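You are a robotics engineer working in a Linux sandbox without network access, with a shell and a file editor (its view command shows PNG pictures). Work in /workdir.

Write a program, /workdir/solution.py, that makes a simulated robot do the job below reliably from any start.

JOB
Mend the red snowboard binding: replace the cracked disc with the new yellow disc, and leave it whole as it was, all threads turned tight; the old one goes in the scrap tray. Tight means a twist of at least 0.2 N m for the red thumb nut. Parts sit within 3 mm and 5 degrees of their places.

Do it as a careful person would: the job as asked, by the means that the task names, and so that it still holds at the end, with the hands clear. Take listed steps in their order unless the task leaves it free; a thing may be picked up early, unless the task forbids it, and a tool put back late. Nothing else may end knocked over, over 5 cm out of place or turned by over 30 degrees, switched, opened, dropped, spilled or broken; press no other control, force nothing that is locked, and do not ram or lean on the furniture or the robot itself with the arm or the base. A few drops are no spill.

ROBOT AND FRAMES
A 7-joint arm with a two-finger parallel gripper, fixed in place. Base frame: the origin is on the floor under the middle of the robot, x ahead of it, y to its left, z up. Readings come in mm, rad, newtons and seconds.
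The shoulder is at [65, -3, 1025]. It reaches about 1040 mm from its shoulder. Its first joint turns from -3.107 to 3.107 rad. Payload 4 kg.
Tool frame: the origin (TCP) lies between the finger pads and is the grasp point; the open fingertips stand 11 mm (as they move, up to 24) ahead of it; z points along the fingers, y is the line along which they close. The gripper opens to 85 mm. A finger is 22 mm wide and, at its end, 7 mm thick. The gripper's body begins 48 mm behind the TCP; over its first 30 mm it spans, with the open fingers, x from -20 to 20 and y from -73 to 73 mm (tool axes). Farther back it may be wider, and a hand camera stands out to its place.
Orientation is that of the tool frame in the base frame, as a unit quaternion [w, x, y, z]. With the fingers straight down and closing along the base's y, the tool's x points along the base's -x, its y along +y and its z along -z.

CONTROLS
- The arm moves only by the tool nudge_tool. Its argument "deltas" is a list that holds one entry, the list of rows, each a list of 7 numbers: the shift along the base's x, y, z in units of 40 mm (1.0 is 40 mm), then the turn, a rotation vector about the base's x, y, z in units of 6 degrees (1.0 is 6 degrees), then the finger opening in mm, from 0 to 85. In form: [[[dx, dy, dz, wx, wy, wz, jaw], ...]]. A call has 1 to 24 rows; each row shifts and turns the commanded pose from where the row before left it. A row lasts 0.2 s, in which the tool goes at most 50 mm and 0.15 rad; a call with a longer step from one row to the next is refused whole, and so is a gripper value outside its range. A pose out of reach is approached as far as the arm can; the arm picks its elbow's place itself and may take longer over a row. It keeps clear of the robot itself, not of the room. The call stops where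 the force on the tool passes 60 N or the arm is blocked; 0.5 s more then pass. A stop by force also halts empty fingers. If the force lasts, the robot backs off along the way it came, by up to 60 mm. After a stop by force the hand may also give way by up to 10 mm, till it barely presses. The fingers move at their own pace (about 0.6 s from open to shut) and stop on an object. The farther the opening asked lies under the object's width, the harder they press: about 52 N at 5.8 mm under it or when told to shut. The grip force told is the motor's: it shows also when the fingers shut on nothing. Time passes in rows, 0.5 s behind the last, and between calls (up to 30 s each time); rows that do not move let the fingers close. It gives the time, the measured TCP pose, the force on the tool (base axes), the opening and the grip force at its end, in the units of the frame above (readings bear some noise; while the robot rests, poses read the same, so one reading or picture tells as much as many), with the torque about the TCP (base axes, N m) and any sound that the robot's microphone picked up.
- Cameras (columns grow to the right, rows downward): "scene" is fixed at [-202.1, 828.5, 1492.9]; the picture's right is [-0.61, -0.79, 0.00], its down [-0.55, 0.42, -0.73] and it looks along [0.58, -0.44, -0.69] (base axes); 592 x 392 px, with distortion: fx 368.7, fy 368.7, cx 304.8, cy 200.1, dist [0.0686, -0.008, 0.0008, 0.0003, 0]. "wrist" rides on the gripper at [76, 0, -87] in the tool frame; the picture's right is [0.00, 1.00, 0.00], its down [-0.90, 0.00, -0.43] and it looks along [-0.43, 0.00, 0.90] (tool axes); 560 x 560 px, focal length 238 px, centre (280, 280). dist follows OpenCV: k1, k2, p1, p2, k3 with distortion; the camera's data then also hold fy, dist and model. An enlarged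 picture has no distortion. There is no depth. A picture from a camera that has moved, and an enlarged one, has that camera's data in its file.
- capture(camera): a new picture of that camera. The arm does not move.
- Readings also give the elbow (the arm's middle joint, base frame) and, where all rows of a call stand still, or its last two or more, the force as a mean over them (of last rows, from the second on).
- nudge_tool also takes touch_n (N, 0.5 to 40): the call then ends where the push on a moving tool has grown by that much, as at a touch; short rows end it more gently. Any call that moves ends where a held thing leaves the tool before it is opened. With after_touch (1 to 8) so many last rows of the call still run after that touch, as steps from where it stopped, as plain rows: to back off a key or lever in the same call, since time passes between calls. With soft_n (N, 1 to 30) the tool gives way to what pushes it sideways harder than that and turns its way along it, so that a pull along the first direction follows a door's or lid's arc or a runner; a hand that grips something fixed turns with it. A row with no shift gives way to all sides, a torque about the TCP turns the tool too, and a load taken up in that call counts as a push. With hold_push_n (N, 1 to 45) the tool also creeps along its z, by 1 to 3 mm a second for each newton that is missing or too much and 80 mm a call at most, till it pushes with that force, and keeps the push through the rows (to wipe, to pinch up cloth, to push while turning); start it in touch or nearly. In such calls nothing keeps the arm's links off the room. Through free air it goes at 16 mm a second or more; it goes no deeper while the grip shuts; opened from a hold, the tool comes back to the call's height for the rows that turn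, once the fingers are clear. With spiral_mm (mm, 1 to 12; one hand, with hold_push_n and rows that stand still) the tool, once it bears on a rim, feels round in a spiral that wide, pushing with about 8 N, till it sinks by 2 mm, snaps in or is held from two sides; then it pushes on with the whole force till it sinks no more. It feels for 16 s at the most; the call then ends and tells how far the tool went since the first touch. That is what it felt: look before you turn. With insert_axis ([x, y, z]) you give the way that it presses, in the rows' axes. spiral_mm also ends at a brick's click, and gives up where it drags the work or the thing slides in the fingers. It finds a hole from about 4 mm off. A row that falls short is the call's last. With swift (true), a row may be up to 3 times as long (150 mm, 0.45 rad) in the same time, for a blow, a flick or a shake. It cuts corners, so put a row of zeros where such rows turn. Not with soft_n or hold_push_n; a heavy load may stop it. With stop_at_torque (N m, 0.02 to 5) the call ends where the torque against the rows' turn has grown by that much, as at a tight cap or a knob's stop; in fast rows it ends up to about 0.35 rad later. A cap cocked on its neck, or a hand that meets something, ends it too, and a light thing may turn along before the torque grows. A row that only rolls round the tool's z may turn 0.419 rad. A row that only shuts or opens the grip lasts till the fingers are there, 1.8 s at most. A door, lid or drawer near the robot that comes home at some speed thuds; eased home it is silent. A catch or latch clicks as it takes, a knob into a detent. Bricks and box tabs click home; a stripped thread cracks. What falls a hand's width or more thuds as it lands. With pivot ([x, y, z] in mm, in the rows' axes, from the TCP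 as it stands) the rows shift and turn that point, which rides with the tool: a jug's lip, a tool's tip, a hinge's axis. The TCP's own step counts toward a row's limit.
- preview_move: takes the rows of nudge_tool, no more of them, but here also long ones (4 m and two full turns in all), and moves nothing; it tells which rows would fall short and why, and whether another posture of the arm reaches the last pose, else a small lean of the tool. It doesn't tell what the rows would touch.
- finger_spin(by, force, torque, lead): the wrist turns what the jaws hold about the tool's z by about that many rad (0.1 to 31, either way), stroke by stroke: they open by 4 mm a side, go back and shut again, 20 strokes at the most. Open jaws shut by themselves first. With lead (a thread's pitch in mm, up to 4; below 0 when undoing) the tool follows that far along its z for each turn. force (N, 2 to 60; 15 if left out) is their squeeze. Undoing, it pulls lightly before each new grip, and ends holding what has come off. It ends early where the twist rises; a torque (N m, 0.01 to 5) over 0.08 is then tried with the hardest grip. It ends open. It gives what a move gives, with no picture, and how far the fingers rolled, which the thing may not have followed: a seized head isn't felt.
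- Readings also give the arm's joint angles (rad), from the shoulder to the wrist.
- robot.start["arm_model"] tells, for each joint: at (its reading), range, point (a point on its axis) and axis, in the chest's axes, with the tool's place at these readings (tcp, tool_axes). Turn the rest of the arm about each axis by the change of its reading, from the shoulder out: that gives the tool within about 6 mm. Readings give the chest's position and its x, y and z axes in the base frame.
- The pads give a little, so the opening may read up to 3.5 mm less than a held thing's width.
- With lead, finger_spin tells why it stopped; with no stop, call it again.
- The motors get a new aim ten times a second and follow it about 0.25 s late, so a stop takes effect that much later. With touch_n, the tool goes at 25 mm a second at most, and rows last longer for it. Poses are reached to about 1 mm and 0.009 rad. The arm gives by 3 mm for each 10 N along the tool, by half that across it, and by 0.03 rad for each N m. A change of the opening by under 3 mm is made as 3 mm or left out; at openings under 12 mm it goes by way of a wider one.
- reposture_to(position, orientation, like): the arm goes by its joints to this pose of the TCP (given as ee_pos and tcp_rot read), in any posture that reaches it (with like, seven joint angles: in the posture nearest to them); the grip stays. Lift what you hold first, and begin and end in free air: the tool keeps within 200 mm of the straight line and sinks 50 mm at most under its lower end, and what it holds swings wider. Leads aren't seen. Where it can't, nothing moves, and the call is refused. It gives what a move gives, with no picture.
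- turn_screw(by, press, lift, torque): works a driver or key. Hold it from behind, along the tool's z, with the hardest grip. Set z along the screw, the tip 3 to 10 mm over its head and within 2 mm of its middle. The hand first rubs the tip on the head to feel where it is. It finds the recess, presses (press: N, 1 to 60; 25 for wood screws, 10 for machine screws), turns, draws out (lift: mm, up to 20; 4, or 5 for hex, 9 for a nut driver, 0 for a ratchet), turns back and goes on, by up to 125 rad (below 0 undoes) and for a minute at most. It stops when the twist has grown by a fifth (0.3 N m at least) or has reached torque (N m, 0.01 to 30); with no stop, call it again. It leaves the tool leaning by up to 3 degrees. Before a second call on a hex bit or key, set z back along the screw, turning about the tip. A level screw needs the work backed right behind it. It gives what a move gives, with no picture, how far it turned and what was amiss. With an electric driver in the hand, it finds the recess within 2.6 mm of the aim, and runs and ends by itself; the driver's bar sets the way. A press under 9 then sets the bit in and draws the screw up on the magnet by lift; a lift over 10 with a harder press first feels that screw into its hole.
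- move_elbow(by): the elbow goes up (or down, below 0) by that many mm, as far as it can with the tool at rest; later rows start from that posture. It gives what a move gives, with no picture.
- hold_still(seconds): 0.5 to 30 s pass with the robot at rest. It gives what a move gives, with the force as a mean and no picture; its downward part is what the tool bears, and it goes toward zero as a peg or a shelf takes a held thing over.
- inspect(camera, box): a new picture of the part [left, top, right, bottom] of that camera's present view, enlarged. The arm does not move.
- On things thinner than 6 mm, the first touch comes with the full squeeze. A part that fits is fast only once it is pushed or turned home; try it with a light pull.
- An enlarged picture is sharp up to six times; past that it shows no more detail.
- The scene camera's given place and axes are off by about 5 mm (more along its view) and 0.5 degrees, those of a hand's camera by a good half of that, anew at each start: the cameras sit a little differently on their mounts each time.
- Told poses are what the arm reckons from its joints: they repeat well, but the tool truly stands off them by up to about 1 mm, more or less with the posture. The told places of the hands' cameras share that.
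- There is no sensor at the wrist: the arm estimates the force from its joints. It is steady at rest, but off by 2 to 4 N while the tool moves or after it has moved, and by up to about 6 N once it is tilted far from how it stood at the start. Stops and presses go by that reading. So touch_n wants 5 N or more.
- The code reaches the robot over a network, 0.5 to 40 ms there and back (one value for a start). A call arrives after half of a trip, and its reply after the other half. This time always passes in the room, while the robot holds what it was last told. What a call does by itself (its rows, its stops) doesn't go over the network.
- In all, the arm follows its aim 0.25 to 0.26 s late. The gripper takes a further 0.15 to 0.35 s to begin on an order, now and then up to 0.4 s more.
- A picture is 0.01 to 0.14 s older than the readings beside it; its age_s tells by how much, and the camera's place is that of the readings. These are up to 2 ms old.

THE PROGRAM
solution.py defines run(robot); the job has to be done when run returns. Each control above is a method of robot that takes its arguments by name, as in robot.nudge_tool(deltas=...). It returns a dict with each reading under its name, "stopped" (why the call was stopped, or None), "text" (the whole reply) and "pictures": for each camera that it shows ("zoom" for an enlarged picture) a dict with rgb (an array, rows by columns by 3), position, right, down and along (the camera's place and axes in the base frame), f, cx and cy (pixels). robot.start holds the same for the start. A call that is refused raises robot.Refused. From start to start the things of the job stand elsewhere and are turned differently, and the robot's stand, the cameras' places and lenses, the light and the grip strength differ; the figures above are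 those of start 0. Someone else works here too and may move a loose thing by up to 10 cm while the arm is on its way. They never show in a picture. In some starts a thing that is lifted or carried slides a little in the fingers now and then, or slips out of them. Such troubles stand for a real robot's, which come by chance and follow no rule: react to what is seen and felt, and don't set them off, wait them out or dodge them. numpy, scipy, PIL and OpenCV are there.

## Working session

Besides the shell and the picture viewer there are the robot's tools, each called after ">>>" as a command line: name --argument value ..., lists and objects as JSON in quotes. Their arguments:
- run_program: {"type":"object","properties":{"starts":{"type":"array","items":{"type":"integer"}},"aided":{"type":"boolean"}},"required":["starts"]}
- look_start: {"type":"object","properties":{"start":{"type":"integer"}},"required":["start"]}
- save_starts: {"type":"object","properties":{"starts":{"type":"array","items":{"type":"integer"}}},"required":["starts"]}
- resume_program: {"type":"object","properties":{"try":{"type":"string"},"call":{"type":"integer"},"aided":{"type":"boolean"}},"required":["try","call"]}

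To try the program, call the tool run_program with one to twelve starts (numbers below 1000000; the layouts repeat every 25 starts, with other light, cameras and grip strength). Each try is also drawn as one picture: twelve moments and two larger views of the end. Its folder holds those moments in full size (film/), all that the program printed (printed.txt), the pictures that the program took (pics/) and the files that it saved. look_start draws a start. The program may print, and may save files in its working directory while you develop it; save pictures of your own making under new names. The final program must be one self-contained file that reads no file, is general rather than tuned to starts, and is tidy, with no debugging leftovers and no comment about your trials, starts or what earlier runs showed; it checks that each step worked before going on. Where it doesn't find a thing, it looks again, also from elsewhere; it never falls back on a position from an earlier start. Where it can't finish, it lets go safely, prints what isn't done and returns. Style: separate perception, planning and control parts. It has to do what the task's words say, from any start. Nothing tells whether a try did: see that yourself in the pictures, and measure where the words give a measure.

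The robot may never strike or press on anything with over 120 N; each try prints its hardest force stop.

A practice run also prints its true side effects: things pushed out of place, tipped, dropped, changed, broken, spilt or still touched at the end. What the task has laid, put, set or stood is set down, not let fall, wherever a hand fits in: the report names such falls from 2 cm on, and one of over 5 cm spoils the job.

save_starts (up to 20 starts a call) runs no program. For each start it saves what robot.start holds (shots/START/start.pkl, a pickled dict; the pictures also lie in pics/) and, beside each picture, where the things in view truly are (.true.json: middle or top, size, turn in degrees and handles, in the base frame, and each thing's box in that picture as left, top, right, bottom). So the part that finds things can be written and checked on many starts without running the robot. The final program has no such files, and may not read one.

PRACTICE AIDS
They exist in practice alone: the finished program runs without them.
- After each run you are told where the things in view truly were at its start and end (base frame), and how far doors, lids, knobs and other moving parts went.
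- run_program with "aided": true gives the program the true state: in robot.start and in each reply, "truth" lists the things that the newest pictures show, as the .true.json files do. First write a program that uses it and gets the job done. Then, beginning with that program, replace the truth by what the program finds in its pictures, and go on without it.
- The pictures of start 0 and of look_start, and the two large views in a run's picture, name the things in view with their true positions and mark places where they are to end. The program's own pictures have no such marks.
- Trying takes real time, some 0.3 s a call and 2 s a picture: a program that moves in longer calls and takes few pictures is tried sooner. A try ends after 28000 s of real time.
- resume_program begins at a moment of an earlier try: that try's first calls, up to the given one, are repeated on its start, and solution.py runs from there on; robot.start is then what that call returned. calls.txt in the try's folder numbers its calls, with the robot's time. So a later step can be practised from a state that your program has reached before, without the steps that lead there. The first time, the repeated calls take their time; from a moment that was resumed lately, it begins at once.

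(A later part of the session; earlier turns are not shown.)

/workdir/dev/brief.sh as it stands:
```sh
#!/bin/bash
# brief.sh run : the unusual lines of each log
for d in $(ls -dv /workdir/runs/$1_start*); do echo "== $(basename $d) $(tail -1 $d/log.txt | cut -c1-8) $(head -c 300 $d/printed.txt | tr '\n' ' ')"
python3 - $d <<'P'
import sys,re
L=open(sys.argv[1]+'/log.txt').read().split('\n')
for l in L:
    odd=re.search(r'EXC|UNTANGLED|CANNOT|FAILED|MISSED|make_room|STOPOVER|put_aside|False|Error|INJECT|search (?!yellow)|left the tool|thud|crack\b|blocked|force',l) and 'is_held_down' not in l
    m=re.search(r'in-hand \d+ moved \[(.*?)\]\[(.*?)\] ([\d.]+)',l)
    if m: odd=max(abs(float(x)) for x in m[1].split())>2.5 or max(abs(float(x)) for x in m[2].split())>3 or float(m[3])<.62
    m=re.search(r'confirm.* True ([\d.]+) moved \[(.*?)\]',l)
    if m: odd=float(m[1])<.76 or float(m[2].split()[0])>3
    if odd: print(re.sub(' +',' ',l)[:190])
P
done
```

```bash
cd /workdir; dev/brief.sh 026 | cut -c1-175
```

```text
== 026_start0 [983] co The binding is mended and the cracked disc lies in the scrap tray. real 4549 cpu 44 
[958] in-hand 067 moved [-0.1 0. 7.6][-0.1 0.4 0.3] 0.97
== 026_start54 [928] co The binding is mended and the cracked disc lies in the scrap tray. real 4249 cpu 41 
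== 026_start79 [1083] c The binding is mended and the cracked disc lies in the scrap tray. real 4687 cpu 129 
[98] confirm strap 012 False 0.56 moved [1.5 0.8] [ 106.6 -160.2 -13.8][-0.1 -0.3 0.8] TRUTH-err [-0.8 0.4 3.2] dyaw -0.6 tilt 0.2/0
[103] confirm strap 013 False 0.47 moved [1.5 0.8] [ 105.9 -162.7 -13.4][-0.3 -0.4 -0.7] TRUTH-err [-0.8 0.4 3.2] dyaw -0.6 tilt 0.2/0
[103] search strap
[419] ! stopped in row 8: the held thing left the tool
[419] EXC in travel Slipped() p=[-19.3 -43.5 96.2] l=[0. 0.] f=116 F=[ 0. -0. -3.] w=0.0
[422] search thumb nut
[591] ! stopped in row 4: the held thing left the tool
[591] EXC in travel Slipped() p=[ 1.2 -116.2 82.8] l=[-0. 0.] f=-17 F=[ 1. -1. 1.] w=0.0
[593] search thumb nut
[902] confirm footbed 065 False 0.14 moved [1.2 0.4] [ -1.1 135.8 -4.7][-0.1 0. -0.4] TRUTH-err [ -7.2 -30.3 0.2] dyaw 0.4 tilt 0.1/0
[902] search footbed
[914] take False cost 3 p=[-36.3 146.4 177.3] l=[-4. -4.] f=-43 F=[-1. -2. -0.] w=85.3 goal [ 0.1 -0.1 -0.2][ 0. -0.1 0.1]
== 026_start81 [990] co The binding is mended and the cracked disc lies in the scrap tray. real 4636 cpu 41 
[115] in-hand 014 moved [ 1.5 -1.2 0.4][-1.8 -2.7 3.2] 0.93
== 026_start83 [980] co The binding is mended and the cracked disc lies in the scrap tray. real 4710 cpu 43 
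[106] in-hand 013 moved [ 3.1 0.3 -0.1][ 0.5 -0. 0.4] 0.89
[122] confirm highback 016 True 0.89 moved [3.4 1.1] [-153.1 -157.6 -34.4][0.2 0.3 1. ] TRUTH-err [ 1.2 1.7 -2.1] dyaw -0.5 tilt 0.4/0
[426] confirm scrap tray 030 True 0.96 moved [4.4 0.3] [-85.5 398.8 -31.6][-0.2 -0.1 90.1] TRUTH-err [-0.8 0.5 6.6] dyaw -1.4 tilt 0.2/None
== 026_start102 [942] co The binding is mended and the cracked disc lies in the scrap tray. real 4360 cpu 41 
[16] UNTANGLED [ 16. 16. -2. 77. 0. 25. 161.] p=[ 150.7 -381. 504.6] l=[-27. -56.] f=134 F=[-1. 0. -1.] w=85.3
[267] in-hand 022 moved [ 3.4 0.1 -0.7][-0.9 0.9 -0.4] 0.95
[392] in-hand 025 moved [ 4. 0.4 -0.6][ 0.1 1.2 -0.2] 0.94
[429] confirm scrap tray 030 True 0.89 moved [4.3 0.5] [-16. 365. -33.7][-0.7 0.1 53.3] TRUTH-err [-0.8 -1.8 3.6] dyaw 1.9 tilt 0.7/None
[861] in-hand 059 moved [ 2.7 -0.2 -0.3][ 0.6 0.2 -0.9] 0.88
== 026_start103 [1033] c The binding is mended and the cracked disc lies in the scrap tray. real 4637 cpu 95 
[7] CANNOT TRAVEL [ 42. 16. 57. 82. -13. 89. -166.] p=[-44.2 -65.4 342.1] l=[ 0. -0.] f=-180 F=[-2. 2. -0.] w=85.1 [ 4.4 -15.3 210. ][ -94.3 -132.3 -17. ]
[28] UNTANGLED [ -3. 16. -4. 77. 2. 25. 159.] p=[259.8 -61.2 499.1] l=[ 1. -62.] f=161 F=[-3. 2. -1.] w=85.1
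[516] MISSED thumb nut 24 0.0
[516] search thumb nut
[528] take False cost 3 p=[ -26.3 -168.8 135.7] l=[ 3. -4.] f=41 F=[-0. 2. -0.] w=85.1 goal [25. 0. 17.][ 0. 0. 30.]
[528] STOPOVER thumb nut [ -38.1 -179.9 -0. ][ 0. -0. 0.7] -> ('[ -15. -120. 0.][ 0. 0. 30.]', '[ 8.8 -5.1 27.9][-170. 45.6 17.9]', 41) 13s
[612] in-hand 053 moved [ 0.3 0. -3.3][-0.1 -1.3 0.8] 0.93
[897] in-hand 064 moved [-0.1 -0. 2.6][-0.2 1.7 -0.1] 0.95
== 026_start105 [972] co The binding is mended and the cracked disc lies in the scrap tray. real 4540 cpu 43 
== 026_start107 [961] co The binding is mended and the cracked disc lies in the scrap tray. real 4296 cpu 47 
[445] confirm yellow disc 035 False 0.0 moved [6.2 0.4] [177.6 391.5 -32. ][-0.4 0.7 6.7] TRUTH-err [-1.8 58.5 -0.2] dyaw -0.2 tilt 0.8/0
[463] take False cost 50 p=[161.5 232.4 68.8] l=[ 63. -11.] f=80 F=[ 3. -2. 0.] w=85.2 goal [0. 0. 0.][0. 0. 0.]
== 026_start110 [1004] c The binding is mended and the cracked disc lies in the scrap tray. real 4640 cpu 41 
[85] in-hand 011 moved [-0.1 0. 6.2][-0.2 -0.1 0.1] 0.96
== 026_start111 [975] co The binding is mended and the cracked disc lies in the scrap tray. real 4731 cpu 42 
[431] confirm scrap tray 030 True 0.97 moved [3.6 0.4] [-81.4 398.8 -31.6][ 0. -0.3 89.8] TRUTH-err [0.4 0.5 7.8] dyaw -1.1 tilt 0.3/None
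== 026_start112 [1044] c The binding is mended and the cracked disc lies in the scrap tray. real 4555 cpu 66 
[389] ! stopped in row 24: the held thing left the tool
[389] EXC in travel Slipped() p=[ -1.1 -175.1 98.1] l=[-0. 2.] f=7 F=[ 0. 0. -1.] w=0.0
[391] search thumb nut
[529] MISSED thumb nut 24 0.0
[529] search thumb nut
[543] take False cost 3 p=[ 18.3 -126.2 166.5] l=[-37. -17.] f=-66 F=[ 1. 1. -1.] w=85.3 goal [25. 0. 17.][0. 0. 0.]
[543] STOPOVER thumb nut [ 52.7 -195.3 0. ][-0. 0. 0.7] -> ('[ -15. -120. 0.][ 0. 0. 150.]', '[-9.3 0. 28.5][176.1 0. 37.4]', 58) 14s
[543] make_room thumb nut
```

```bash
cd /workdir/runs; for d in $(ls -dv 026_*); do echo $d $(grep calibrate $d/log.txt | sed 's/.*calibrate [0-9]* //; s/post.*TRUTH-err//; s/tilt.*//' | tr -s ' ' | tr '\n' '|'); done; sed -n 1,14p 026_start103/log.txt | cut -c1-170; sed -n 18,34p 026_start79/log.txt | cut -c1-170
```

```text
026_start0 [1.1 0.3 1.9][-0. -0. -0.] 0.94 [ 0. 0.2 -0.9] dyaw -0.0 |[0.1 0. 1. ][-0. -0. -0.3] 0.95 [0.1 0.2 0.2] dyaw -0.3 |
026_start54 [ 2.5 1.7 -2.4][ 0. -0.1 -0.3] 0.95 [ 0.1 -0.1 0.3] dyaw -0.5 |[ 0. -0. 0.3][ 0. -0.1 -0.1] 0.95 [ 0.1 -0.1 0.5] dyaw -0.6 |
026_start79 [-1. -1.1 -0.8][ 0. -0. -0.2] 0.95 [-0.9 -0.2 0.8] dyaw -0.4 |[-0.1 -0. -1.1][ 0. 0. -0.2] 0.95 [-1. -0.2 -0.2] dyaw -0.6 |
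026_start81 [-1.6 3.3 1.1][0. 0. 1.] 0.92 [-1.1 1. -0.4] dyaw 0.8 |[-0. 0. -0.2][0. 0. 0.5] 0.94 [-1.1 1. -0.6] dyaw 1.3 |
026_start83 [-4.3 2.4 7.7][ 0. -0. -0.2] 0.95 [-0.2 -0.1 1.6] dyaw -0.8 |[-0.2 -0.1 -2.9][ 0. -0. -0.7] 0.93 [-0.4 -0.2 -1.3] dyaw -1.4 |
026_start102 [ 1.7 -1.7 5.8][-0. 0. 0.6] 0.93 [-1.1 -1.3 2.3] dyaw 0.7 |[-0.2 -0.1 -4.3][-0. 0. 0.9] 0.92 [-1.3 -1.3 -2. ] dyaw 1.6 |
026_start103 [ 0.3 -0.8 3.1][-0. -0. 0.1] 0.97 [ 0.1 -0.1 1.1] dyaw 0.3 |[-0.1 -0. -1.1][-0. -0. -0.1] 0.95 [ 0.1 -0.2 0. ] dyaw 0.2 |
026_start105 [ 0.5 0.3 -3.9][-0. -0. 0.2] 0.95 [ 0.3 -0.3 0.2] dyaw 0.5 |[-0.1 -0. -0.8][-0. -0. -0.1] 0.95 [ 0.2 -0.3 -0.6] dyaw 0.4 |
026_start107 [ 3.7 0.1 -3.1][-0. -0. 0.2] 0.95 [-1.1 0.1 -0.2] dyaw 0.4 |[-0. 0. -0.4][ 0. -0. 0.2] 0.96 [-1.1 0.1 -0.5] dyaw 0.5 |
026_start110 [-3.1 -1.1 -4.2][-0. 0. -0.] 0.96 [-0.9 -0.5 -0.3] dyaw -0.0 |[-0. -0. -0.4][-0. 0. 0.1] 0.95 [-0.9 -0.5 -0.6] dyaw 0.0 |
026_start111 [-0.7 2.8 -6. ][ 0. -0. -0.5] 0.93 [0.4 0.7 1.4] dyaw -0.5 |[-0.1 -0.1 -1.1][ 0. -0. -0.5] 0.93 [0.4 0.6 0.3] dyaw -0.9 |
026_start112 [ 2. 2.1 -2.2][-0. -0. -0.4] 0.97 [ 0.2 -0.3 1.5] dyaw 0.1 |[-0.1 -0.1 -1.5][-0. -0. -0.2] 0.96 [ 0.1 -0.4 0.1] dyaw -0.1 |
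[0] spots 001 [[529.0, 70.0, 838.0], [647.0, -15.0, 838.0], [747.0, 366.0, 838.0]]
[5]  move_elbow {'by': 59.23722681201889} [  42.   16.   57.   82.  -13.   89. -166.]
[7] CANNOT TRAVEL [  42.   16.   57.   82.  -13.   89. -166.] p=[-44.2 -65.4 342.1] l=[ 0. -0.] f=-180 F=[-2.  2. -0.] w=85.1 [ 4.4 -15.3 210. ][ -94.3 -132.3 -17. ]
[28] UNTANGLED [ -3.  16.  -4.  77.   2.  25. 159.] p=[259.8 -61.2 499.1] l=[  1. -62.] f=161 F=[-3.  2. -1.] w=85.1
[32] recognise 002 [10.  0. 68.] [10.2 13.6 -1.1][-0. -0.  0.6] 0.93 3s
[43]  move_elbow {'by': 49.82015258362986} [  45.   33.   33.   86.    3.   71. -106.]
[45] calibrate 003 [ 0.3 -0.8 3.1][-0. -0.  0.1] 0.97 post [-455.  -78.  252.] z 772.64 TRUTH-err [ 0.1 -0.1  1.1] dyaw 0.3 tilt 0.0/0
[52]    ! stopped in row 12: F touch
[52] feel 21.0 p=[  -0.4 -120.5   23.4] l=[-0. -0.] f=-90 F=[-3.  1.  1.] w=0.0
[53] calibrate 004 [-0.1 -0. -1.1][-0. -0. -0.1] 0.95 post [-455.  -78.  253.] z 771.58 TRUTH-err [ 0.1 -0.2  0. ] dyaw 0.2 tilt 0.0/0
[53] find_tray
[60]  spots 005 [[293.0, 211.0, -10.0], [287.0, 41.0, -10.0], [286.0, 371.0, -10.0], [-62.0, 390.0, -10.0]]
[62]  recognise 006 [-62. 390. -10.] [-73.4 399.9 -31.9][-0.1 -0.2 90. ] 0.97 3s
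[62] tray [-73.4 399.9 -31.9][-0.1 -0.2 90. ] TRUTH-err [-0.  -0.6  7.2] dyaw 0.2 tilt 0.2/None
[72]   sag 22 [ 13.  38. -38.  88.  26.  62.  77.] p=[-34.1   0.6 133.1] l=[-0. -0.] f=90 F=[ 1. -1. -1.] w=61.9
[78]   feel 0.4 p=[-35.    0.2  89.7] l=[0. 0.] f=90 F=[ 1. -1. -0.] w=61.9
[81]  take True cost 7 p=[-34.7   0.1  90. ] l=[0. 0.] f=90 F=[ 1. -1. -0.] w=43.5 goal [ 105. -160.  -18.2][0. 0. 0.]
[82]   in-hand 009 moved [0.2 0.1 0.1][-0. -1. -0.1] 0.95
[84]     ! heard: pop
[84]    in-hand 010 moved [ 0. -0. -0.][-0.1 0.  0. ] 0.96
[84]     load [ 0.3 0.5 18.8][ 0. -0.1 -0. ] TRUTH-err [-0.2  0.6 -0.9] dyaw -0.6 tilt 0.1/0
[89]   sag 22 [ 11.  57. -34.  53.  29.  77.  96.] p=[  70.1 -160.2  102.5] l=[-0.  0.] f=90 F=[ 0. -1. -2.] w=43.5
[90]    in-hand 011 moved [-0.3 0.1 -0.3][0.3 0.2 0.1] 0.94
[90]     load [ 104.6 -160.6  13. ][-0.1 0.3 -0.1] TRUTH-err [-0.9  0.6 -0.5] dyaw -0.7 tilt 0.3/0
[92]   feel 1.0 p=[  70.4 -160.6   79.8] l=[-0.  0.] f=90 F=[ 1. -1. -1.] w=43.5
[93]      ! stopped in row 4: F touch
[93]   feel 11.1 p=[  70.7 -159.9   76.6] l=[-0.  0.] f=90 F=[ 0. -0. -0.] w=43.5
[94]      ! stopped in row 3: F touch
[94]   feel 11.0 p=[  70.  -159.9   76.6] l=[-0. -0.] f=90 F=[-0. -1. -1.] w=43.5
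[95]      ! stopped in row 3: F touch
[95]   feel 11.1 p=[  70.3 -160.1   76.6] l=[-0. -0.] f=90 F=[-0. -1. -1.] w=43.5
```

```bash
cd /workdir/runs; grep -v "is_held_down\|stopped in row\|sag" 026_start102/log.txt | sed -n 1,200p | grep "calibrate\|in-hand\|  load\|UNTANG\|confirm\|feel" | tr -s ' ' | cut -c1-150 | sed -n 1,46p
```

```text
[16] UNTANGLED [ 16. 16. -2. 77. 0. 25. 161.] p=[ 150.7 -381. 504.6] l=[-27. -56.] f=134 F=[-1. 0. -1.] w=85.3
[34] calibrate 003 [ 1.7 -1.7 5.8][-0. 0. 0.6] 0.93 post [-472. -65. 251.] z 773.88 TRUTH-err [-1.1 -1.3 2.3] dyaw 0.7 tilt 0.0/0
[40] feel 17.7 p=[ -0.3 -120.2 20.1] l=[ 0. -0.] f=-92 F=[-2. 1. 1.] w=0.0
[41] calibrate 004 [-0.2 -0.1 -4.3][-0. 0. 0.9] 0.92 post [-473. -57. 255.] z 769.54 TRUTH-err [-1.3 -1.3 -2. ] dyaw 1.6 tilt 0.0/0
[81] feel 0.2 p=[-35. 0.2 90. ] l=[0. 0.] f=90 F=[-1. 1. 1.] w=62.4
[84] in-hand 009 moved [2.3 1. 0.5][ 0.7 -1. -0.1] 0.94
[87] in-hand 010 moved [-0.2 -0. -0.1][-0. 0.4 -0. ] 0.95
[87] load [-0.2 0.5 18.6][ 0.4 -0. 0. ] TRUTH-err [-1.7 -2.9 -2.8] dyaw 1.6 tilt 0.4/0
[93] in-hand 011 moved [0.1 0. 0.1][ 0.2 -0.5 0. ] 0.95
[93] load [ 105.3 -161.5 12.6][-0.5 0. -0.1] TRUTH-err [-1.9 -2.6 -3.8] dyaw 1.5 tilt 0.5/1
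[95] feel 1.1 p=[ 70.2 -160.5 79.4] l=[ 0. -0.] f=90 F=[-1. -0. 1.] w=43.7
[96] feel 5.7 p=[ 71.1 -160.8 71.8] l=[ 0. -0.] f=90 F=[-1. 1. 0.] w=43.7
[100] confirm strap 012 True 0.92 moved [1. 0.5] [ 105.2 -159.5 -19. ][-0.1 0.4 0.2] TRUTH-err [-1.7 -1.2 -4.2] dyaw 1.9 tilt 0.4/0
[111] feel 1.0 p=[ 89.7 -35.8 112.6] l=[23. -5.] f=62 F=[-1. 1. 2.] w=29.9
[114] in-hand 013 moved [-1.8 0.4 0.6][ 0.1 -0.4 0.3] 0.89
[117] in-hand 014 moved [ 0.1 -0. 0.1][ 0.1 -0.1 -0.1] 0.91
[117] load [ 1.3 0.5 18.3][-0.3 -0.1 -0. ] TRUTH-err [-1. 0.1 -2.6] dyaw 1.6 tilt 0.3/0
[122] in-hand 015 moved [ 0. 0. -0.][-0.1 0.1 -0.2] 0.93
[122] load [-152.8 -160.1 12.8][0. 0.3 0.1] TRUTH-err [-1.4 0.3 -1.6] dyaw 1.7 tilt 0.3/0
[125] feel 0.8 p=[ -63.3 -196.8 85.2] l=[23. -4.] f=62 F=[-1. 2. 1.] w=6.0
[126] feel 7.5 p=[ -63.7 -196.8 78.5] l=[24. -4.] f=62 F=[0. 1. 2.] w=6.0
[129] confirm highback 016 True 0.95 moved [1.8 0.5] [-154.9 -160.7 -35. ][0.1 0.3 0.4] TRUTH-err [-2.8 -0.7 -3.4] dyaw 2.0 tilt 0.3/0
[141] feel 0.5 p=[10.2 -0.4 33.8] l=[0. 0.] f=-0 F=[-2. 1. 1.] w=74.4
[144] in-hand 017 moved [0.4 0.6 0.5][-0.1 -0.1 -0.2] 0.93
[147] in-hand 018 moved [ 0.1 -0. -0. ][ 0.1 0.1 -0.1] 0.92
[147] load [ 0.3 -0.4 18.8][ 0.1 -0.1 0.1] TRUTH-err [-0.6 -1.7 -3.2] dyaw 1.7 tilt 0.2/0
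[151] in-hand 019 moved [-0.1 -0. 0.3][0.1 0. 0. ] 0.94
[151] load [ -0.2 135.4 25.3][ 0.1 -0.3 0. ] TRUTH-err [-0.7 -1.7 -2.7] dyaw 1.7 tilt 0.3/0
[153] feel 0.2 p=[ 10.2 135.2 37.3] l=[ 0. -0.] f=-0 F=[-2. 1. 2.] w=54.1
[154] feel 5.6 p=[ 10.4 135.6 28.8] l=[ 0. -0.] f=-0 F=[-0. 1. 1.] w=54.1
[158] confirm footbed 020 True 0.97 moved [0.4 0.4] [ 0.3 135.1 -5. ][-0. 0.2 0.3] TRUTH-err [-0.8 -2.7 -2. ] dyaw 1.9 tilt 0.2/0
[160] confirm baseplate 021 True 0.92 moved [0.8 0.5] [-0.3 -0.8 -0.2][-0.3 0.4 0.1] TRUTH-err [-1.5 -2. -2.2] dyaw 1.7 tilt 0.5/0
[167] feel 0.5 p=[25. 0.3 42.8] l=[0. 0.] f=10 F=[1. 1. 1.] w=34.3
[267] in-hand 022 moved [ 3.4 0.1 -0.7][-0.9 0.9 -0.4] 0.95
[267] load [21.2 1.2 41.5][ 0.7 -1.6 167.1] TRUTH-err [-1.3 0.3 -3. ] dyaw -10.3 tilt 1.2/0
[275] in-hand 023 moved [-0.2 0. 0. ][-0. 0.6 -0.3] 0.97
[275] load [ -0.4 -120.4 11.7][ 0.2 -0.4 0.3] TRUTH-err [-1.1 -1.5 -2.8] dyaw -10.1 tilt 0.4/1
[275] feel 1.0 p=[ -3.6 -120.1 32.6] l=[1. 2.] f=-0 F=[-1. -0. 2.] w=24.7
[277] feel 6.0 p=[ -3. -120.7 25.4] l=[1. 2.] f=-0 F=[-1. 1. 3.] w=24.7
[280] confirm thumb nut 024 True 0.96 moved [0.9 2.1] [ -0.1 -120.8 0.3][ 0. -0.1 -2.1] TRUTH-err [-1.5 -1.2 -2.2] dyaw -9.5 tilt 0.1/0
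[289] feel 0.4 p=[-24.8 0.3 43. ] l=[0. 0.] f=10 F=[-1. 1. 2.] w=34.3
[392] in-hand 025 moved [ 4. 0.4 -0.6][ 0.1 1.2 -0.2] 0.94
[392] load [-28.8 0.9 41.8][ 1.5 0.6 167.7] TRUTH-err [-1.7 0.2 -1.6] dyaw 1.3 tilt 1.1/1
[400] in-hand 026 moved [-0. 0.2 0.1][ 0.5 0.1 -0.2] 0.97
[400] load [ 0.8 -186.5 11.7][0.8 0.1 0.3] TRUTH-err [-0.9 -1.3 -2.8] dyaw 2.0 tilt 0.8/2
[402] feel 1.9 p=[ -3.4 -186. 32.9] l=[-0. 1.] f=0 F=[-0. -1. 2.] w=23.9
```

```bash
cd /workdir; ls; ls src dev bak; wc -l src/*.py; ls runs | tail -30
```

```text
bak
dev
pics
runs
shots
solution.py
src
start0
bak:
src_018
src_019
src_022
src_023
src_026
src_pre020
src_pre022
src_pre023

dev:
X0.npy
ba.py
brief.sh
core.py
dbg.py
e1.py
e2.py
e3.py
e4.py
e5.py
ed.py
exp.py
fitshape.py
inject.py
layouts.py
lib.py
lib_old.py
meas.py
mk.sh
mki.py
mont.py
p1.py
p2.py
p3.py
shape.pkl
shapes.py
t1.py
t10.py
t11.py
t12.py
t13.py
t14.py
t15.py
t16.py
t17.py
t18.py
t19.py
t2.py
t20.py
t21.py
t22.py
t3.py
t4.py
t5.py
t6.py
t7.py
t8.py
t9.py
track.py
x1.py

src:
a_head.py
b_mesh.py
c_parts.py
cc_grips.py
d_vision.py
e_eyes.py
f_plan.py
g_arm.py
h_job.py
  127 src/a_head.py
   92 src/b_mesh.py
  125 src/c_parts.py
  185 src/cc_grips.py
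  301 src/d_vision.py
  147 src/e_eyes.py
  278 src/f_plan.py
  165 src/g_arm.py
  540 src/h_job.py
 1960 total
022_start8
022_start9
023_start0
023_start1
023_start3
023_start37
023_start5
023_start54
023_start77
023_start79
023_start81
023_start83
023_start86
023_start9
024_start1
024_start3
025_start3
025_start6
026_start0
026_start102
026_start103
026_start105
026_start107
026_start110
026_start111
026_start112
026_start54
026_start79
026_start81
026_start83
```

```bash
cd /workdir; cat src/h_job.py
```

```text
# ================================================================ control: looking, holding and carrying

BENCH_LEVEL = 770.0     # a first guess; the pictures and a touch tell the true height
LOOKOUTS = [(60, 380), (130, 170), (0, 0), (130, -180), (-110, -180), (-110, 170), (100, 560), (0, -400)]
STRAIGHT_ON = [(0, -5), (0, -20), (0, 10), (40, 25), (-40, 25)]
FROM_ASIDE = np.array([(sign * side, pitch) for side, pitch in (
    (55, -20), (55, 15), (100, -20), (40, 25), (10, -30), (100, 20), (55, -38), (55, 38), (10, 10)
) for sign in (1, -1)])


def on_table(points):
    return (points[..., 0] > -200) & (points[..., 0] < 340) & (points[..., 1] > -500) & (points[..., 1] < 650)


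class Worker:
    """Finds parts, takes them, carries them and sets them down, and deals with what goes wrong in that."""

    def __init__(self, robot):
        self.arm, self.bench = Arm(robot), Bench()
        self.reach, self.eyes = self.arm.reach, Eyes(self.arm)
        self.planner = Planner(self.bench, self.reach)
        self.load = self.grip = self.hold = self.source = None

    # ---------------------------------------------------------------- moving

    def go(self, goal, jaw=None):
        """Take the tool to a pose, over whatever lies between; an empty hand opens to `jaw` on the way."""
        if jaw is not None and not self.load:
            self.arm.jaw = jaw
        if self.arm.is_tangled or not self.arm.can_travel(self.way_to(goal)):
            self.arm.travel(self.way_to(self.reach.haven(self.arm.aim)), 25)
            self.arm.untangle()
        self.arm.travel(self.way_to(goal), 25 if self.load else 36)
        self.follow()
        if not within(self.arm.tool, goal, 10, 6):
            raise Trouble("the arm does not get where it has to go")

    def way_to(self, goal):
        jaws = self.arm.width, self.arm.width if self.load else self.arm.jaw
        return self.planner.way(self.arm.aim, goal, jaws, self.load, self.hold)

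    def follow(self):
        """Check that the load is still in the fingers, and note where that puts it."""
        if self.load:
            self.load.pose = self.arm.tool @ inv(self.hold)
            if self.arm.width < max(self.grip.width - 12, 2.5):
                raise Slipped

    def face(self, point, distance, angles=STRAIGHT_ON):
        """Aim the hand camera at a point, if the arm can."""
        tool = next(self.planner.viewpoints(self.eyes.mount, np.array(point, float), distance, angles, self.load), None)
        if tool is not None:
            self.go(tool, 85)
        return tool is not None

    def touch(self, point, doubt):
        """How far over a point the surface lies, felt with the shut fingers from `doubt` above."""
        tool = raised(hand_pose(point, lean_and_facing(self.arm.aim)[1]), tip_reach(0))
        self.go(raised(tool, doubt), 0)
        for _ in range(3):
            self.arm.feel(raised(tool, -0.55 * doubt))
            height = self.arm.tool[2, 3] - tool[2, 3]
            if height < doubt / 2:
                break
        self.arm.move(raised(self.arm.tool, 30))
        return height

    # ---------------------------------------------------------------- the first look

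    def survey(self):
        """Find the binding, make it the frame of all that follows, and calibrate the hand camera on it."""
        whole = joined([(part.mesh, part.pose) for part in self.bench.binding])
        self.arm.reframe(self.spot_binding(whole))
        self.arm.travel([raised(self.arm.aim, max(260 - self.arm.aim[2, 3], 0))], 36)
        side, views = np.sign(self.reach.twist(self.arm.aim)) or 1, []
        for turn, distance, pitch in ((100 * side, 280, -5), (0, 240, -20), (-100 * side, 260, -5)):
            if not self.face((0, 0, 40), distance, [(turn, pitch), (turn, -5), (0.7 * turn, 5)]):
                raise Trouble("the binding is out of reach")
            views.append(self.eyes.wrist(whole.points, 12 if views else 50))
            if len(views) == 1:
                self.reframe(recognise(views, whole, RED, [], whole.middle, [rot_z(yaw) for yaw in (-8, 0, 8)],
                                       [30, 30, 30, 0.05, 0.05, 9])[0], views)
        self.calibrate(whole, views, 0, 20)
        self.calibrate(whole, views, self.touch((0, -120, 0), 40), 0.01)
        self.eyes.balance = grey_balance(views, [(whole, HOME)])

    def spot_binding(self, whole):
        """The binding's rough pose, from the scene camera or else from a sweep of the hand camera."""
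        def in_reach(points):
            return np.linalg.norm(points[..., :2] - self.reach.post[:2], axis=-1) < 900

        pose = find_binding(self.eyes.scene(), whole, BENCH_LEVEL, in_reach)
        first = self.reach.outward(self.arm.tool[:3, 3])
        for swing in (0, 25, 50, 25, 0, -25, -50):
            if pose is not None:
                return pose
            point = apply(shift(*self.reach.post[:2]) @ rot_z(first + swing), (560, 0, BENCH_LEVEL))
            self.arm.travel(list(self.reach.viewpoints(self.eyes.mount, point, 450, [(0, 10), (0, -5)]))[:1], 36)
            pose = find_binding(self.eyes.wrist(), whole, BENCH_LEVEL, in_reach)
        raise Trouble("the red binding is nowhere to be seen")

    def reframe(self, frame, views):
        self.arm.reframe(frame)
        for view in views:
            view.pose, view.tool = inv(frame) @ view.pose, inv(frame) @ view.tool

    def calibrate(self, whole, views, level, doubt):
        pose, agreement, correction = fit(views, whole, shift(0, 0, level), [], [20, 20, doubt, 0.05, 0.05, 5], 10,
                                          pivot=shift(0, 0, level), camera_spread=[3, 3, 8, 0.5, 0.5, 0.5])
        if agreement < SURE:
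            raise Trouble("the red binding does not look as it should")
        self.eyes.mount = self.eyes.mount @ correction
        self.reframe(shift(*pose[:3, 3]) @ rot_z(heading(pose[:3, 0])), views)

    # ---------------------------------------------------------------- finding parts

    def confirm(self, part):
        """Look from here whether a part lies about where it was; if so, note its exact pose."""
        view, others = self.eyes.wrist(apply(part.pose, part.mesh.points), 20), self.bench.bodies(part)
        pose, agreement, _ = fit([view], part.mesh, part.pose, others, ON_LEVEL, min(part.mesh.radius / 3, 9))
        if agreement > SURE:
            part.note(pose, part.pose)
        return agreement > SURE

    def look_at(self, part):
        return self.face(part.middle, 170 + part.mesh.radius) and self.confirm(part)

    def locate(self, part):
        """Look at a part where it should be, and search for it if it is not there."""
        if not self.look_at(part):
            self.search(part)

    def sweep(self, part):
        """Look over the table, first where a part was last; yields the spots that have its colour."""
        last, tried = np.array(LOOKOUTS[0]) if part.pose is None else part.middle[:2], []
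        part.pose, part.fast = None, False
        for place in [None] * bool(self.load) + [last] + sorted(LOOKOUTS, key=lambda place: length(last - place)):
            if place is None or self.face((*place, 0), 360):
                view, others = self.eyes.wrist(), self.bench.bodies()
                points = [first_met(view, others, point)
                          for point in spots(view, part.mesh, part.material, others, -10, on_table)]
                for point in sorted(points, key=lambda point: length(point[:2] - last) // 220):
                    if all(length(point - other) > 15 for other in tried):
                        tried.append(point)
                        yield point

    def find_tray(self):
        tray = self.bench.tray
        for point in self.sweep(tray):
            view = self.eyes.wrist([point], 1.5 * tray.mesh.radius)
            pose, agreement = recognise([view], tray.mesh, PALE, self.bench.bodies(), point, yaws(180),
                                        ON_LEVEL, TABLE + tray.mesh.middle[2])
            if agreement > SURE and on_table(pose[:3, 3]):
                tray.pose = pose
                return
        raise Trouble("the scrap tray is nowhere to be found")

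    def search(self, part):
        """Find a part anew."""
        last = HOME if part.pose is None else part.pose
        if not any(self.examine(part, point) for point in self.sweep(part)):
            raise Trouble(f"the {part.name} is nowhere to be found")
        part.note(part.pose, last)

    def examine(self, part, point):
        """Look at a spot from two sides and see whether the part lies there."""
        views, angles = [], FROM_ASIDE * (-1 if self.reach.twist(self.arm.aim) < 0 else 1, 1)
        for tool in self.planner.two_viewpoints(self.eyes.mount, point, 190 + part.mesh.radius, angles, self.load):
            self.go(tool, 85)
            views.append(self.eyes.wrist([point], 1.3 * part.mesh.radius + 20))
        if not views:
            return False
        pose, agreement = identify(views, part.mesh, part.material, self.bench.bodies(), point)
        part.pose = pose if agreement > SURE else None
        return agreement > SURE

    def sight_load(self):
        """See how the load sits in the fingers now; returns whether it was seen there."""
        part, error = self.load, HOME
        if part.sighting and within(part.sighting[0], self.hold, 15, 12):
            error = part.sighting[1]
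        view = self.eyes.wrist(apply(part.pose, part.mesh.points))
        self.follow()
        pose, agreement = find_in_hand(view, part.mesh, part.pose @ error, self.bench.bodies(part))
        if agreement > SURE_IN_HAND:
            self.hold = error @ inv(pose) @ view.tool
            self.follow()
        return agreement > SURE_IN_HAND

    def learn_sighting(self):
        """While the load still sits in its place, see how far a fit from this side is off."""
        part = self.load
        view = self.eyes.wrist(apply(part.pose, part.mesh.points))
        pose, agreement = find_in_hand(view, part.mesh, part.pose, self.bench.bodies(part))
        if agreement > SURE_IN_HAND:
            part.sighting = self.hold, inv(part.pose) @ pose

    # ---------------------------------------------------------------- taking and setting down

    def take(self, part, transfer):
        """Shut the fingers on a part; False if it is not where the transfer was planned for."""
        grip, planned = transfer.grip, part.pose
        self.go(backed(part.pose @ grip.pose, STAND_OFF), grip.opening)
        if not part.fast:
            if not self.confirm(part):
                self.search(part)
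            if not within(part.pose, planned, 8, 8, grip.pose[:3, 3]):
                return False
            self.go(backed(part.pose @ grip.pose, STAND_OFF), grip.opening)
        tool = part.pose @ grip.pose
        self.arm.settle(backed(tool, 35))
        if self.arm.feel(tool, 9) < 3 or self.arm.feel(tool, 12) < 3:
            self.arm.set_jaw(0)
            self.arm.rest()
            if abs(self.arm.width - grip.width) < 4 and self.arm.width > 2.5:
                self.load, self.grip, self.hold, self.source = part, grip, inv(part.pose) @ self.arm.tool, part.pose
                return True
        self.let_go(grip.opening)
        part.mistrust(grip)
        self.search(part)
        return False

    def let_go(self, opening):
        self.load = None
        self.arm.ease()
        self.arm.set_jaw(opening)
        self.arm.move(backed(self.arm.aim, STAND_OFF), 15)

    def hover(self, goal, height):
        """Hold the load exactly over a goal, however it may have slid on the way."""
        self.go(raised(goal, height + self.load.slack - 3) @ self.hold)
        for _ in range(4):
            self.sight_load()
            if within(self.load.pose, raised(goal, height), 0.6, 0.5, self.load.mesh.middle):
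                break
            if self.arm.feel(raised(goal, height) @ self.hold, 10) < 3:
                self.arm.settle(raised(goal, height) @ self.hold)
            self.follow()

    def set_down(self, goal):
        """Lower the load till it stands and let go; returns whether it stays so."""
        part = self.load
        self.go(raised(goal, part.slack + 3) @ self.hold)
        self.sight_load()
        self.arm.feel(raised(goal, 8) @ self.hold, 10)
        for _ in range(3):
            self.arm.feel(raised(goal, -6) @ self.hold, 6)
            self.follow()
            if part.height_over(goal) < 4:
                part.pose = goal
                break
        self.let_go(self.grip.opening)
        if not self.confirm(part):
            self.locate(part)
        return within(part.pose, goal, 12, 12, part.mesh.middle)

    def lower_into(self, goal):
        """Feel the load into what takes it; returns whether it went in."""
        for _ in range(2):
            gap = self.arm.feel(raised(goal, -5) @ self.hold) - 5
            if gap < 3.5:
                break
        if gap > 3.5:
            self.arm.rest(5, hold_push_n=10, spiral_mm=3.5, insert_axis=[0, 0, -1])
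            self.arm.ease()
        self.follow()
        return self.load.height_over(goal) < 3.5

    def click_home(self, goal):
        """Press the load into its place; returns whether it clicked."""
        part = self.load
        for yaw in (0, 0, 1.5, -1.5, 0):
            self.hover(about(apply(goal, part.mesh.middle), rot_z(yaw)) @ goal, part.entry + 4)
            self.arm.sounds.clear()
            if self.lower_into(goal) and self.arm.press():
                part.pose, part.fast = goal, True
                self.let_go(self.grip.opening)
                return True
            self.arm.move(raised(self.arm.tool, part.entry + 6), 5)
        return self.put_aside()

    def carry_on(self, goals):
        """The goal to which the load can be brought most easily as it is held now, or None."""
        grip = self.grip._replace(pose=self.hold)
        transfer = self.planner.transfer(self.load, self.load.pose, goals, [grip], held=True)
        return transfer and transfer.goal

    def put_aside(self):
        """Set the load down in a free place, or else where it was taken from."""
        goal = self.carry_on(self.planner.stands(self.load))
        self.set_down(self.source if goal is None else goal)
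        return False

    def bring(self, part, goals, finish, free=None):
        """Take a part, `free` it and do `finish` with it at one of the goals; begin anew as often as that fails."""
        for _ in range(10):
            direct = self.planner.transfer(part, part.pose, goals, part.grips)
            transfer = direct or self.planner.stopover(part, goals)
            if (transfer is None or self.planner.would_hook(part)) and self.make_room(part):
                continue
            if transfer is None:
                raise Trouble(f"the {part.name} lies where the hand cannot take it")
            try:
                if self.take(part, transfer) and (free or self.lift)(part):
                    if (finish if direct else self.set_down)(transfer.goal) and direct:
                        return
            except Slipped:
                part.pose = self.arm.tool @ inv(self.hold)
                self.let_go(self.grip.opening)
                self.search(part)
        raise Trouble(f"the {part.name} could not be brought to its place")

    def make_room(self, part):
        """Move away the nearest loose part that may be in the way; returns whether there was one."""
        for other in self.bench.neighbours(part):
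            away = self.planner.refuges(other, part)
            if self.planner.transfer(other, other.pose, away, other.grips):
                self.bring(other, away, self.set_down)
                return True
        return False

    def lift(self, part):
        """Draw the load straight up out of whatever holds it; returns whether it came."""
        if part.fast:
            self.learn_sighting()
        start, rise, pace = self.arm.aim, 12, 6
        if part.is_over_home():
            rise, pace = max(max(part.entry + 4, 19) - part.height_over(part.home), rise), 3
        self.arm.sounds.clear()
        self.arm.move(raised(start, rise), pace)
        self.follow()
        risen = self.arm.tool[2, 3] > start[2, 3] + rise - 5
        if risen and (self.sight_load() or self.arm.heard("pop") or not part.fast):
            part.fast = False
            return True
        self.arm.ease()
        self.arm.feel(start)
        part.pose = start @ inv(self.hold)
        self.let_go(self.grip.opening)
        self.locate(part)
        return False

    def give_up(self):
        """Set down what is in the fingers and take the hand away."""
        try:
            if self.load:
                self.put_aside()
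        except (Trouble, Slipped):
            if self.load:
                self.let_go(self.grip.opening)
        self.arm.move(raised(self.arm.tool, max(220 - self.arm.tool[2, 3], 0)), touch_n=15)


# ================================================================ control: the job

NUT_TORQUE = 0.35
NUT_GRIP = 26.0     # height of the TCP over the underside of a nut that is turned


class Job(Worker):
    """The steps of the repair."""

    def steps(self):
        bench = self.bench
        clipped = [bench.strap, bench.highback, bench.footbed]
        yield "find the binding", self.survey
        yield "find the scrap tray", self.find_tray
        yield "find the yellow disc", partial(self.search, bench.new_disc)
        for part in clipped:
            yield f"take off the {part.name}", partial(self.bring, part, [part.park], self.set_down)
        yield "note how the baseplate lies", self.note_baseplate
        for nut in bench.nuts:
            yield "take off a thumb nut", partial(self.bring, nut, [nut.park], self.set_down, self.unscrew)
        yield "put the cracked disc in the scrap tray", self.scrap_old_disc
        yield "keep the baseplate in its place", self.straighten_baseplate
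        yield "fit the yellow disc", partial(self.bring, bench.new_disc, [HOME, rot_z(180)], self.seat)
        yield "keep the baseplate straight", self.straighten_baseplate
        for nut in bench.nuts:
            homes = [nut.home @ turn for turn in yaws(360, 30)]
            yield "tighten a thumb nut", partial(self.bring, nut, homes, self.screw_on, self.unscrew)
        yield "see how the baseplate lies", self.measure_baseplate
        for part in reversed(clipped):
            yield f"click the {part.name} home", partial(self.refit, part)
        yield "check the mended binding", self.check

    # ---------------------------------------------------------------- the baseplate, which is loose without the nuts

    def note_baseplate(self):
        """See how far a fit of the baseplate is off while it is still clamped."""
        plate = self.bench.baseplate
        self.locate(plate)
        plate.sighting, plate.pose = (HOME, plate.pose), HOME

    def measure_baseplate(self):
        plate = self.bench.baseplate
        self.locate(plate)
        plate.pose = plate.pose @ inv(plate.sighting[1])

    def straighten_baseplate(self):
        plate = self.bench.baseplate
        for _ in range(3):
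            self.measure_baseplate()
            if within(plate.pose, HOME, 1.3, 2):
                return
            plate.fast = True
            self.bring(plate, [HOME], self.slide_to, lambda _: True)

    def slide_to(self, goal):
        self.arm.feel(goal @ self.hold, 15)
        self.follow()
        self.let_go(self.grip.opening)
        return True

    # ---------------------------------------------------------------- the nuts

    def unscrew(self, nut):
        """Turn the nut in the fingers off its stud, if it is on one, and lift it."""
        if nut.is_over_home():
            self.hold = hand_pose((0, 0, NUT_GRIP), 0)
            for stroke in range(14):
                if stroke:
                    self.regrip(-WIDEST_TWIST)
                self.arm.roll_to(WIDEST_TWIST, 0.9)
                if (stroke > 4 or not nut.fast) and not self.arm.is_held_down():
                    break
            self.follow()
            nut.fast = False
        return self.lift(nut)

    def regrip(self, twist, point=None):
        """Open, roll back, and shut on the nut again, there or with the TCP at `point`."""
        self.arm.set_jaw(34)
        if point is not None:
            self.arm.settle(hand_pose(point, lean_and_facing(self.arm.aim)[1]))
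        self.arm.roll_to(twist)
        self.arm.set_jaw(0)

    def start_thread(self, goal):
        """Set the nut on its stud and give it one stroke; returns whether the thread has taken it."""
        nut = self.load
        goal = goal @ rot_z(self.reach.outward(goal[:3, 3]) + WIDEST_TWIST - lean_and_facing(goal @ self.hold)[1])
        self.hover(goal, nut.entry + 5)
        for _ in range(2):
            if self.arm.feel(raised(goal, nut.entry - 3) @ self.hold, 6) < 6:
                break
        start = raised(self.arm.aim, -1.5)
        self.arm.send([about(goal[:3, 3], rot_z(-angle)) @ start for angle in np.arange(0, 2 * WIDEST_TWIST + 1, 8)])
        return self.arm.is_held_down()

    def screw_on(self, goal):
        """Run the nut down its stud and tighten it; returns whether it got tight at the bottom."""
        nut = self.load
        if not any(self.start_thread(goal) for _ in range(3)):
            self.put_aside()
            nut.pose = nut.pose @ NUT_OVER      # its faces look alike, but only one takes the thread
            return False
        for stroke in range(6):
            self.regrip(WIDEST_TWIST, None if stroke else apply(goal, (0, 0, nut.entry - 0.5 + NUT_GRIP)))
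            if self.arm.roll_to(-WIDEST_TWIST, -0.9, stop_at_torque=0.3):
                break
        tight = self.arm.tighten(NUT_TORQUE)
        nut.pose = goal
        self.let_go(self.grip.opening)
        nut.fast = tight and self.touch(apply(goal, (0, 0, NUT_HEIGHT)), 12) < 2
        if not nut.fast:
            self.locate(nut)
        return nut.fast

    # ---------------------------------------------------------------- the discs

    def scrap_old_disc(self):
        tray, disc = self.bench.tray, self.bench.old_disc
        for _ in range(4):
            self.bring(disc, self.tray_places(), self.lay_in_tray)
            if not self.confirm(tray):
                self.find_tray()
            if length(disc.middle - tray.middle) < 32:
                return
        raise Trouble("the cracked disc does not stay in the scrap tray")

    def tray_places(self):
        return [self.bench.tray.pose @ shift(0, 0, 3.5) @ turn for turn in yaws(360, 30)]

    def lay_in_tray(self, goal):
        """Bring the load over the tray, follow the tray if it has been moved, and set the load down."""
        tray = self.bench.tray
        for _ in range(3):
            self.go(raised(goal, 38) @ self.hold)
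            if not self.confirm(tray):
                self.find_tray()
            if length((tray.pose - goal)[:2, 3]) < 5:
                self.set_down(goal)
                return True
            goal = self.carry_on(self.tray_places())
            if goal is None:
                break
        self.put_aside()
        return True

    def seat(self, goal):
        """Put the disc over the studs; returns whether it lies flat in the baseplate."""
        disc = self.load
        for _ in range(4):
            self.hover(goal, disc.entry + 4)
            if self.lower_into(goal):
                disc.pose = goal
                self.let_go(self.grip.opening)
                if not self.look_at(disc):
                    self.search(disc)
                seated = within(disc.pose, goal, 2.5, 4)
                disc.pose = goal if seated else disc.pose
                return seated
            self.arm.move(raised(self.arm.tool, 15))
        return self.put_aside()

    # ---------------------------------------------------------------- the parts that click in

    def refit(self, part):
        part.home = self.bench.baseplate.pose
        self.bring(part, [part.home], self.click_home)

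    def check(self):
        """See that all stands as it should, with the hand well clear of it."""
        bench = self.bench
        for part in (bench.strap, bench.highback, bench.footbed):
            if not (self.look_at(part) and within(part.pose, HOME, 3, 5, part.mesh.middle)):
                raise Trouble(f"the {part.name} is not seen in its place")


def run(robot):
    job = Job(robot)
    steps = list(job.steps())
    for done, (_, step) in enumerate(steps):
        try:
            step()
        except (Trouble, robot.Refused) as trouble:
            job.give_up()
            print(f"Stopped: {trouble}. Not done: " + "; ".join(name for name, _ in steps[done:]) + ".")
            return
    print("The binding is mended and the cracked disc lies in the scrap tray.")
```

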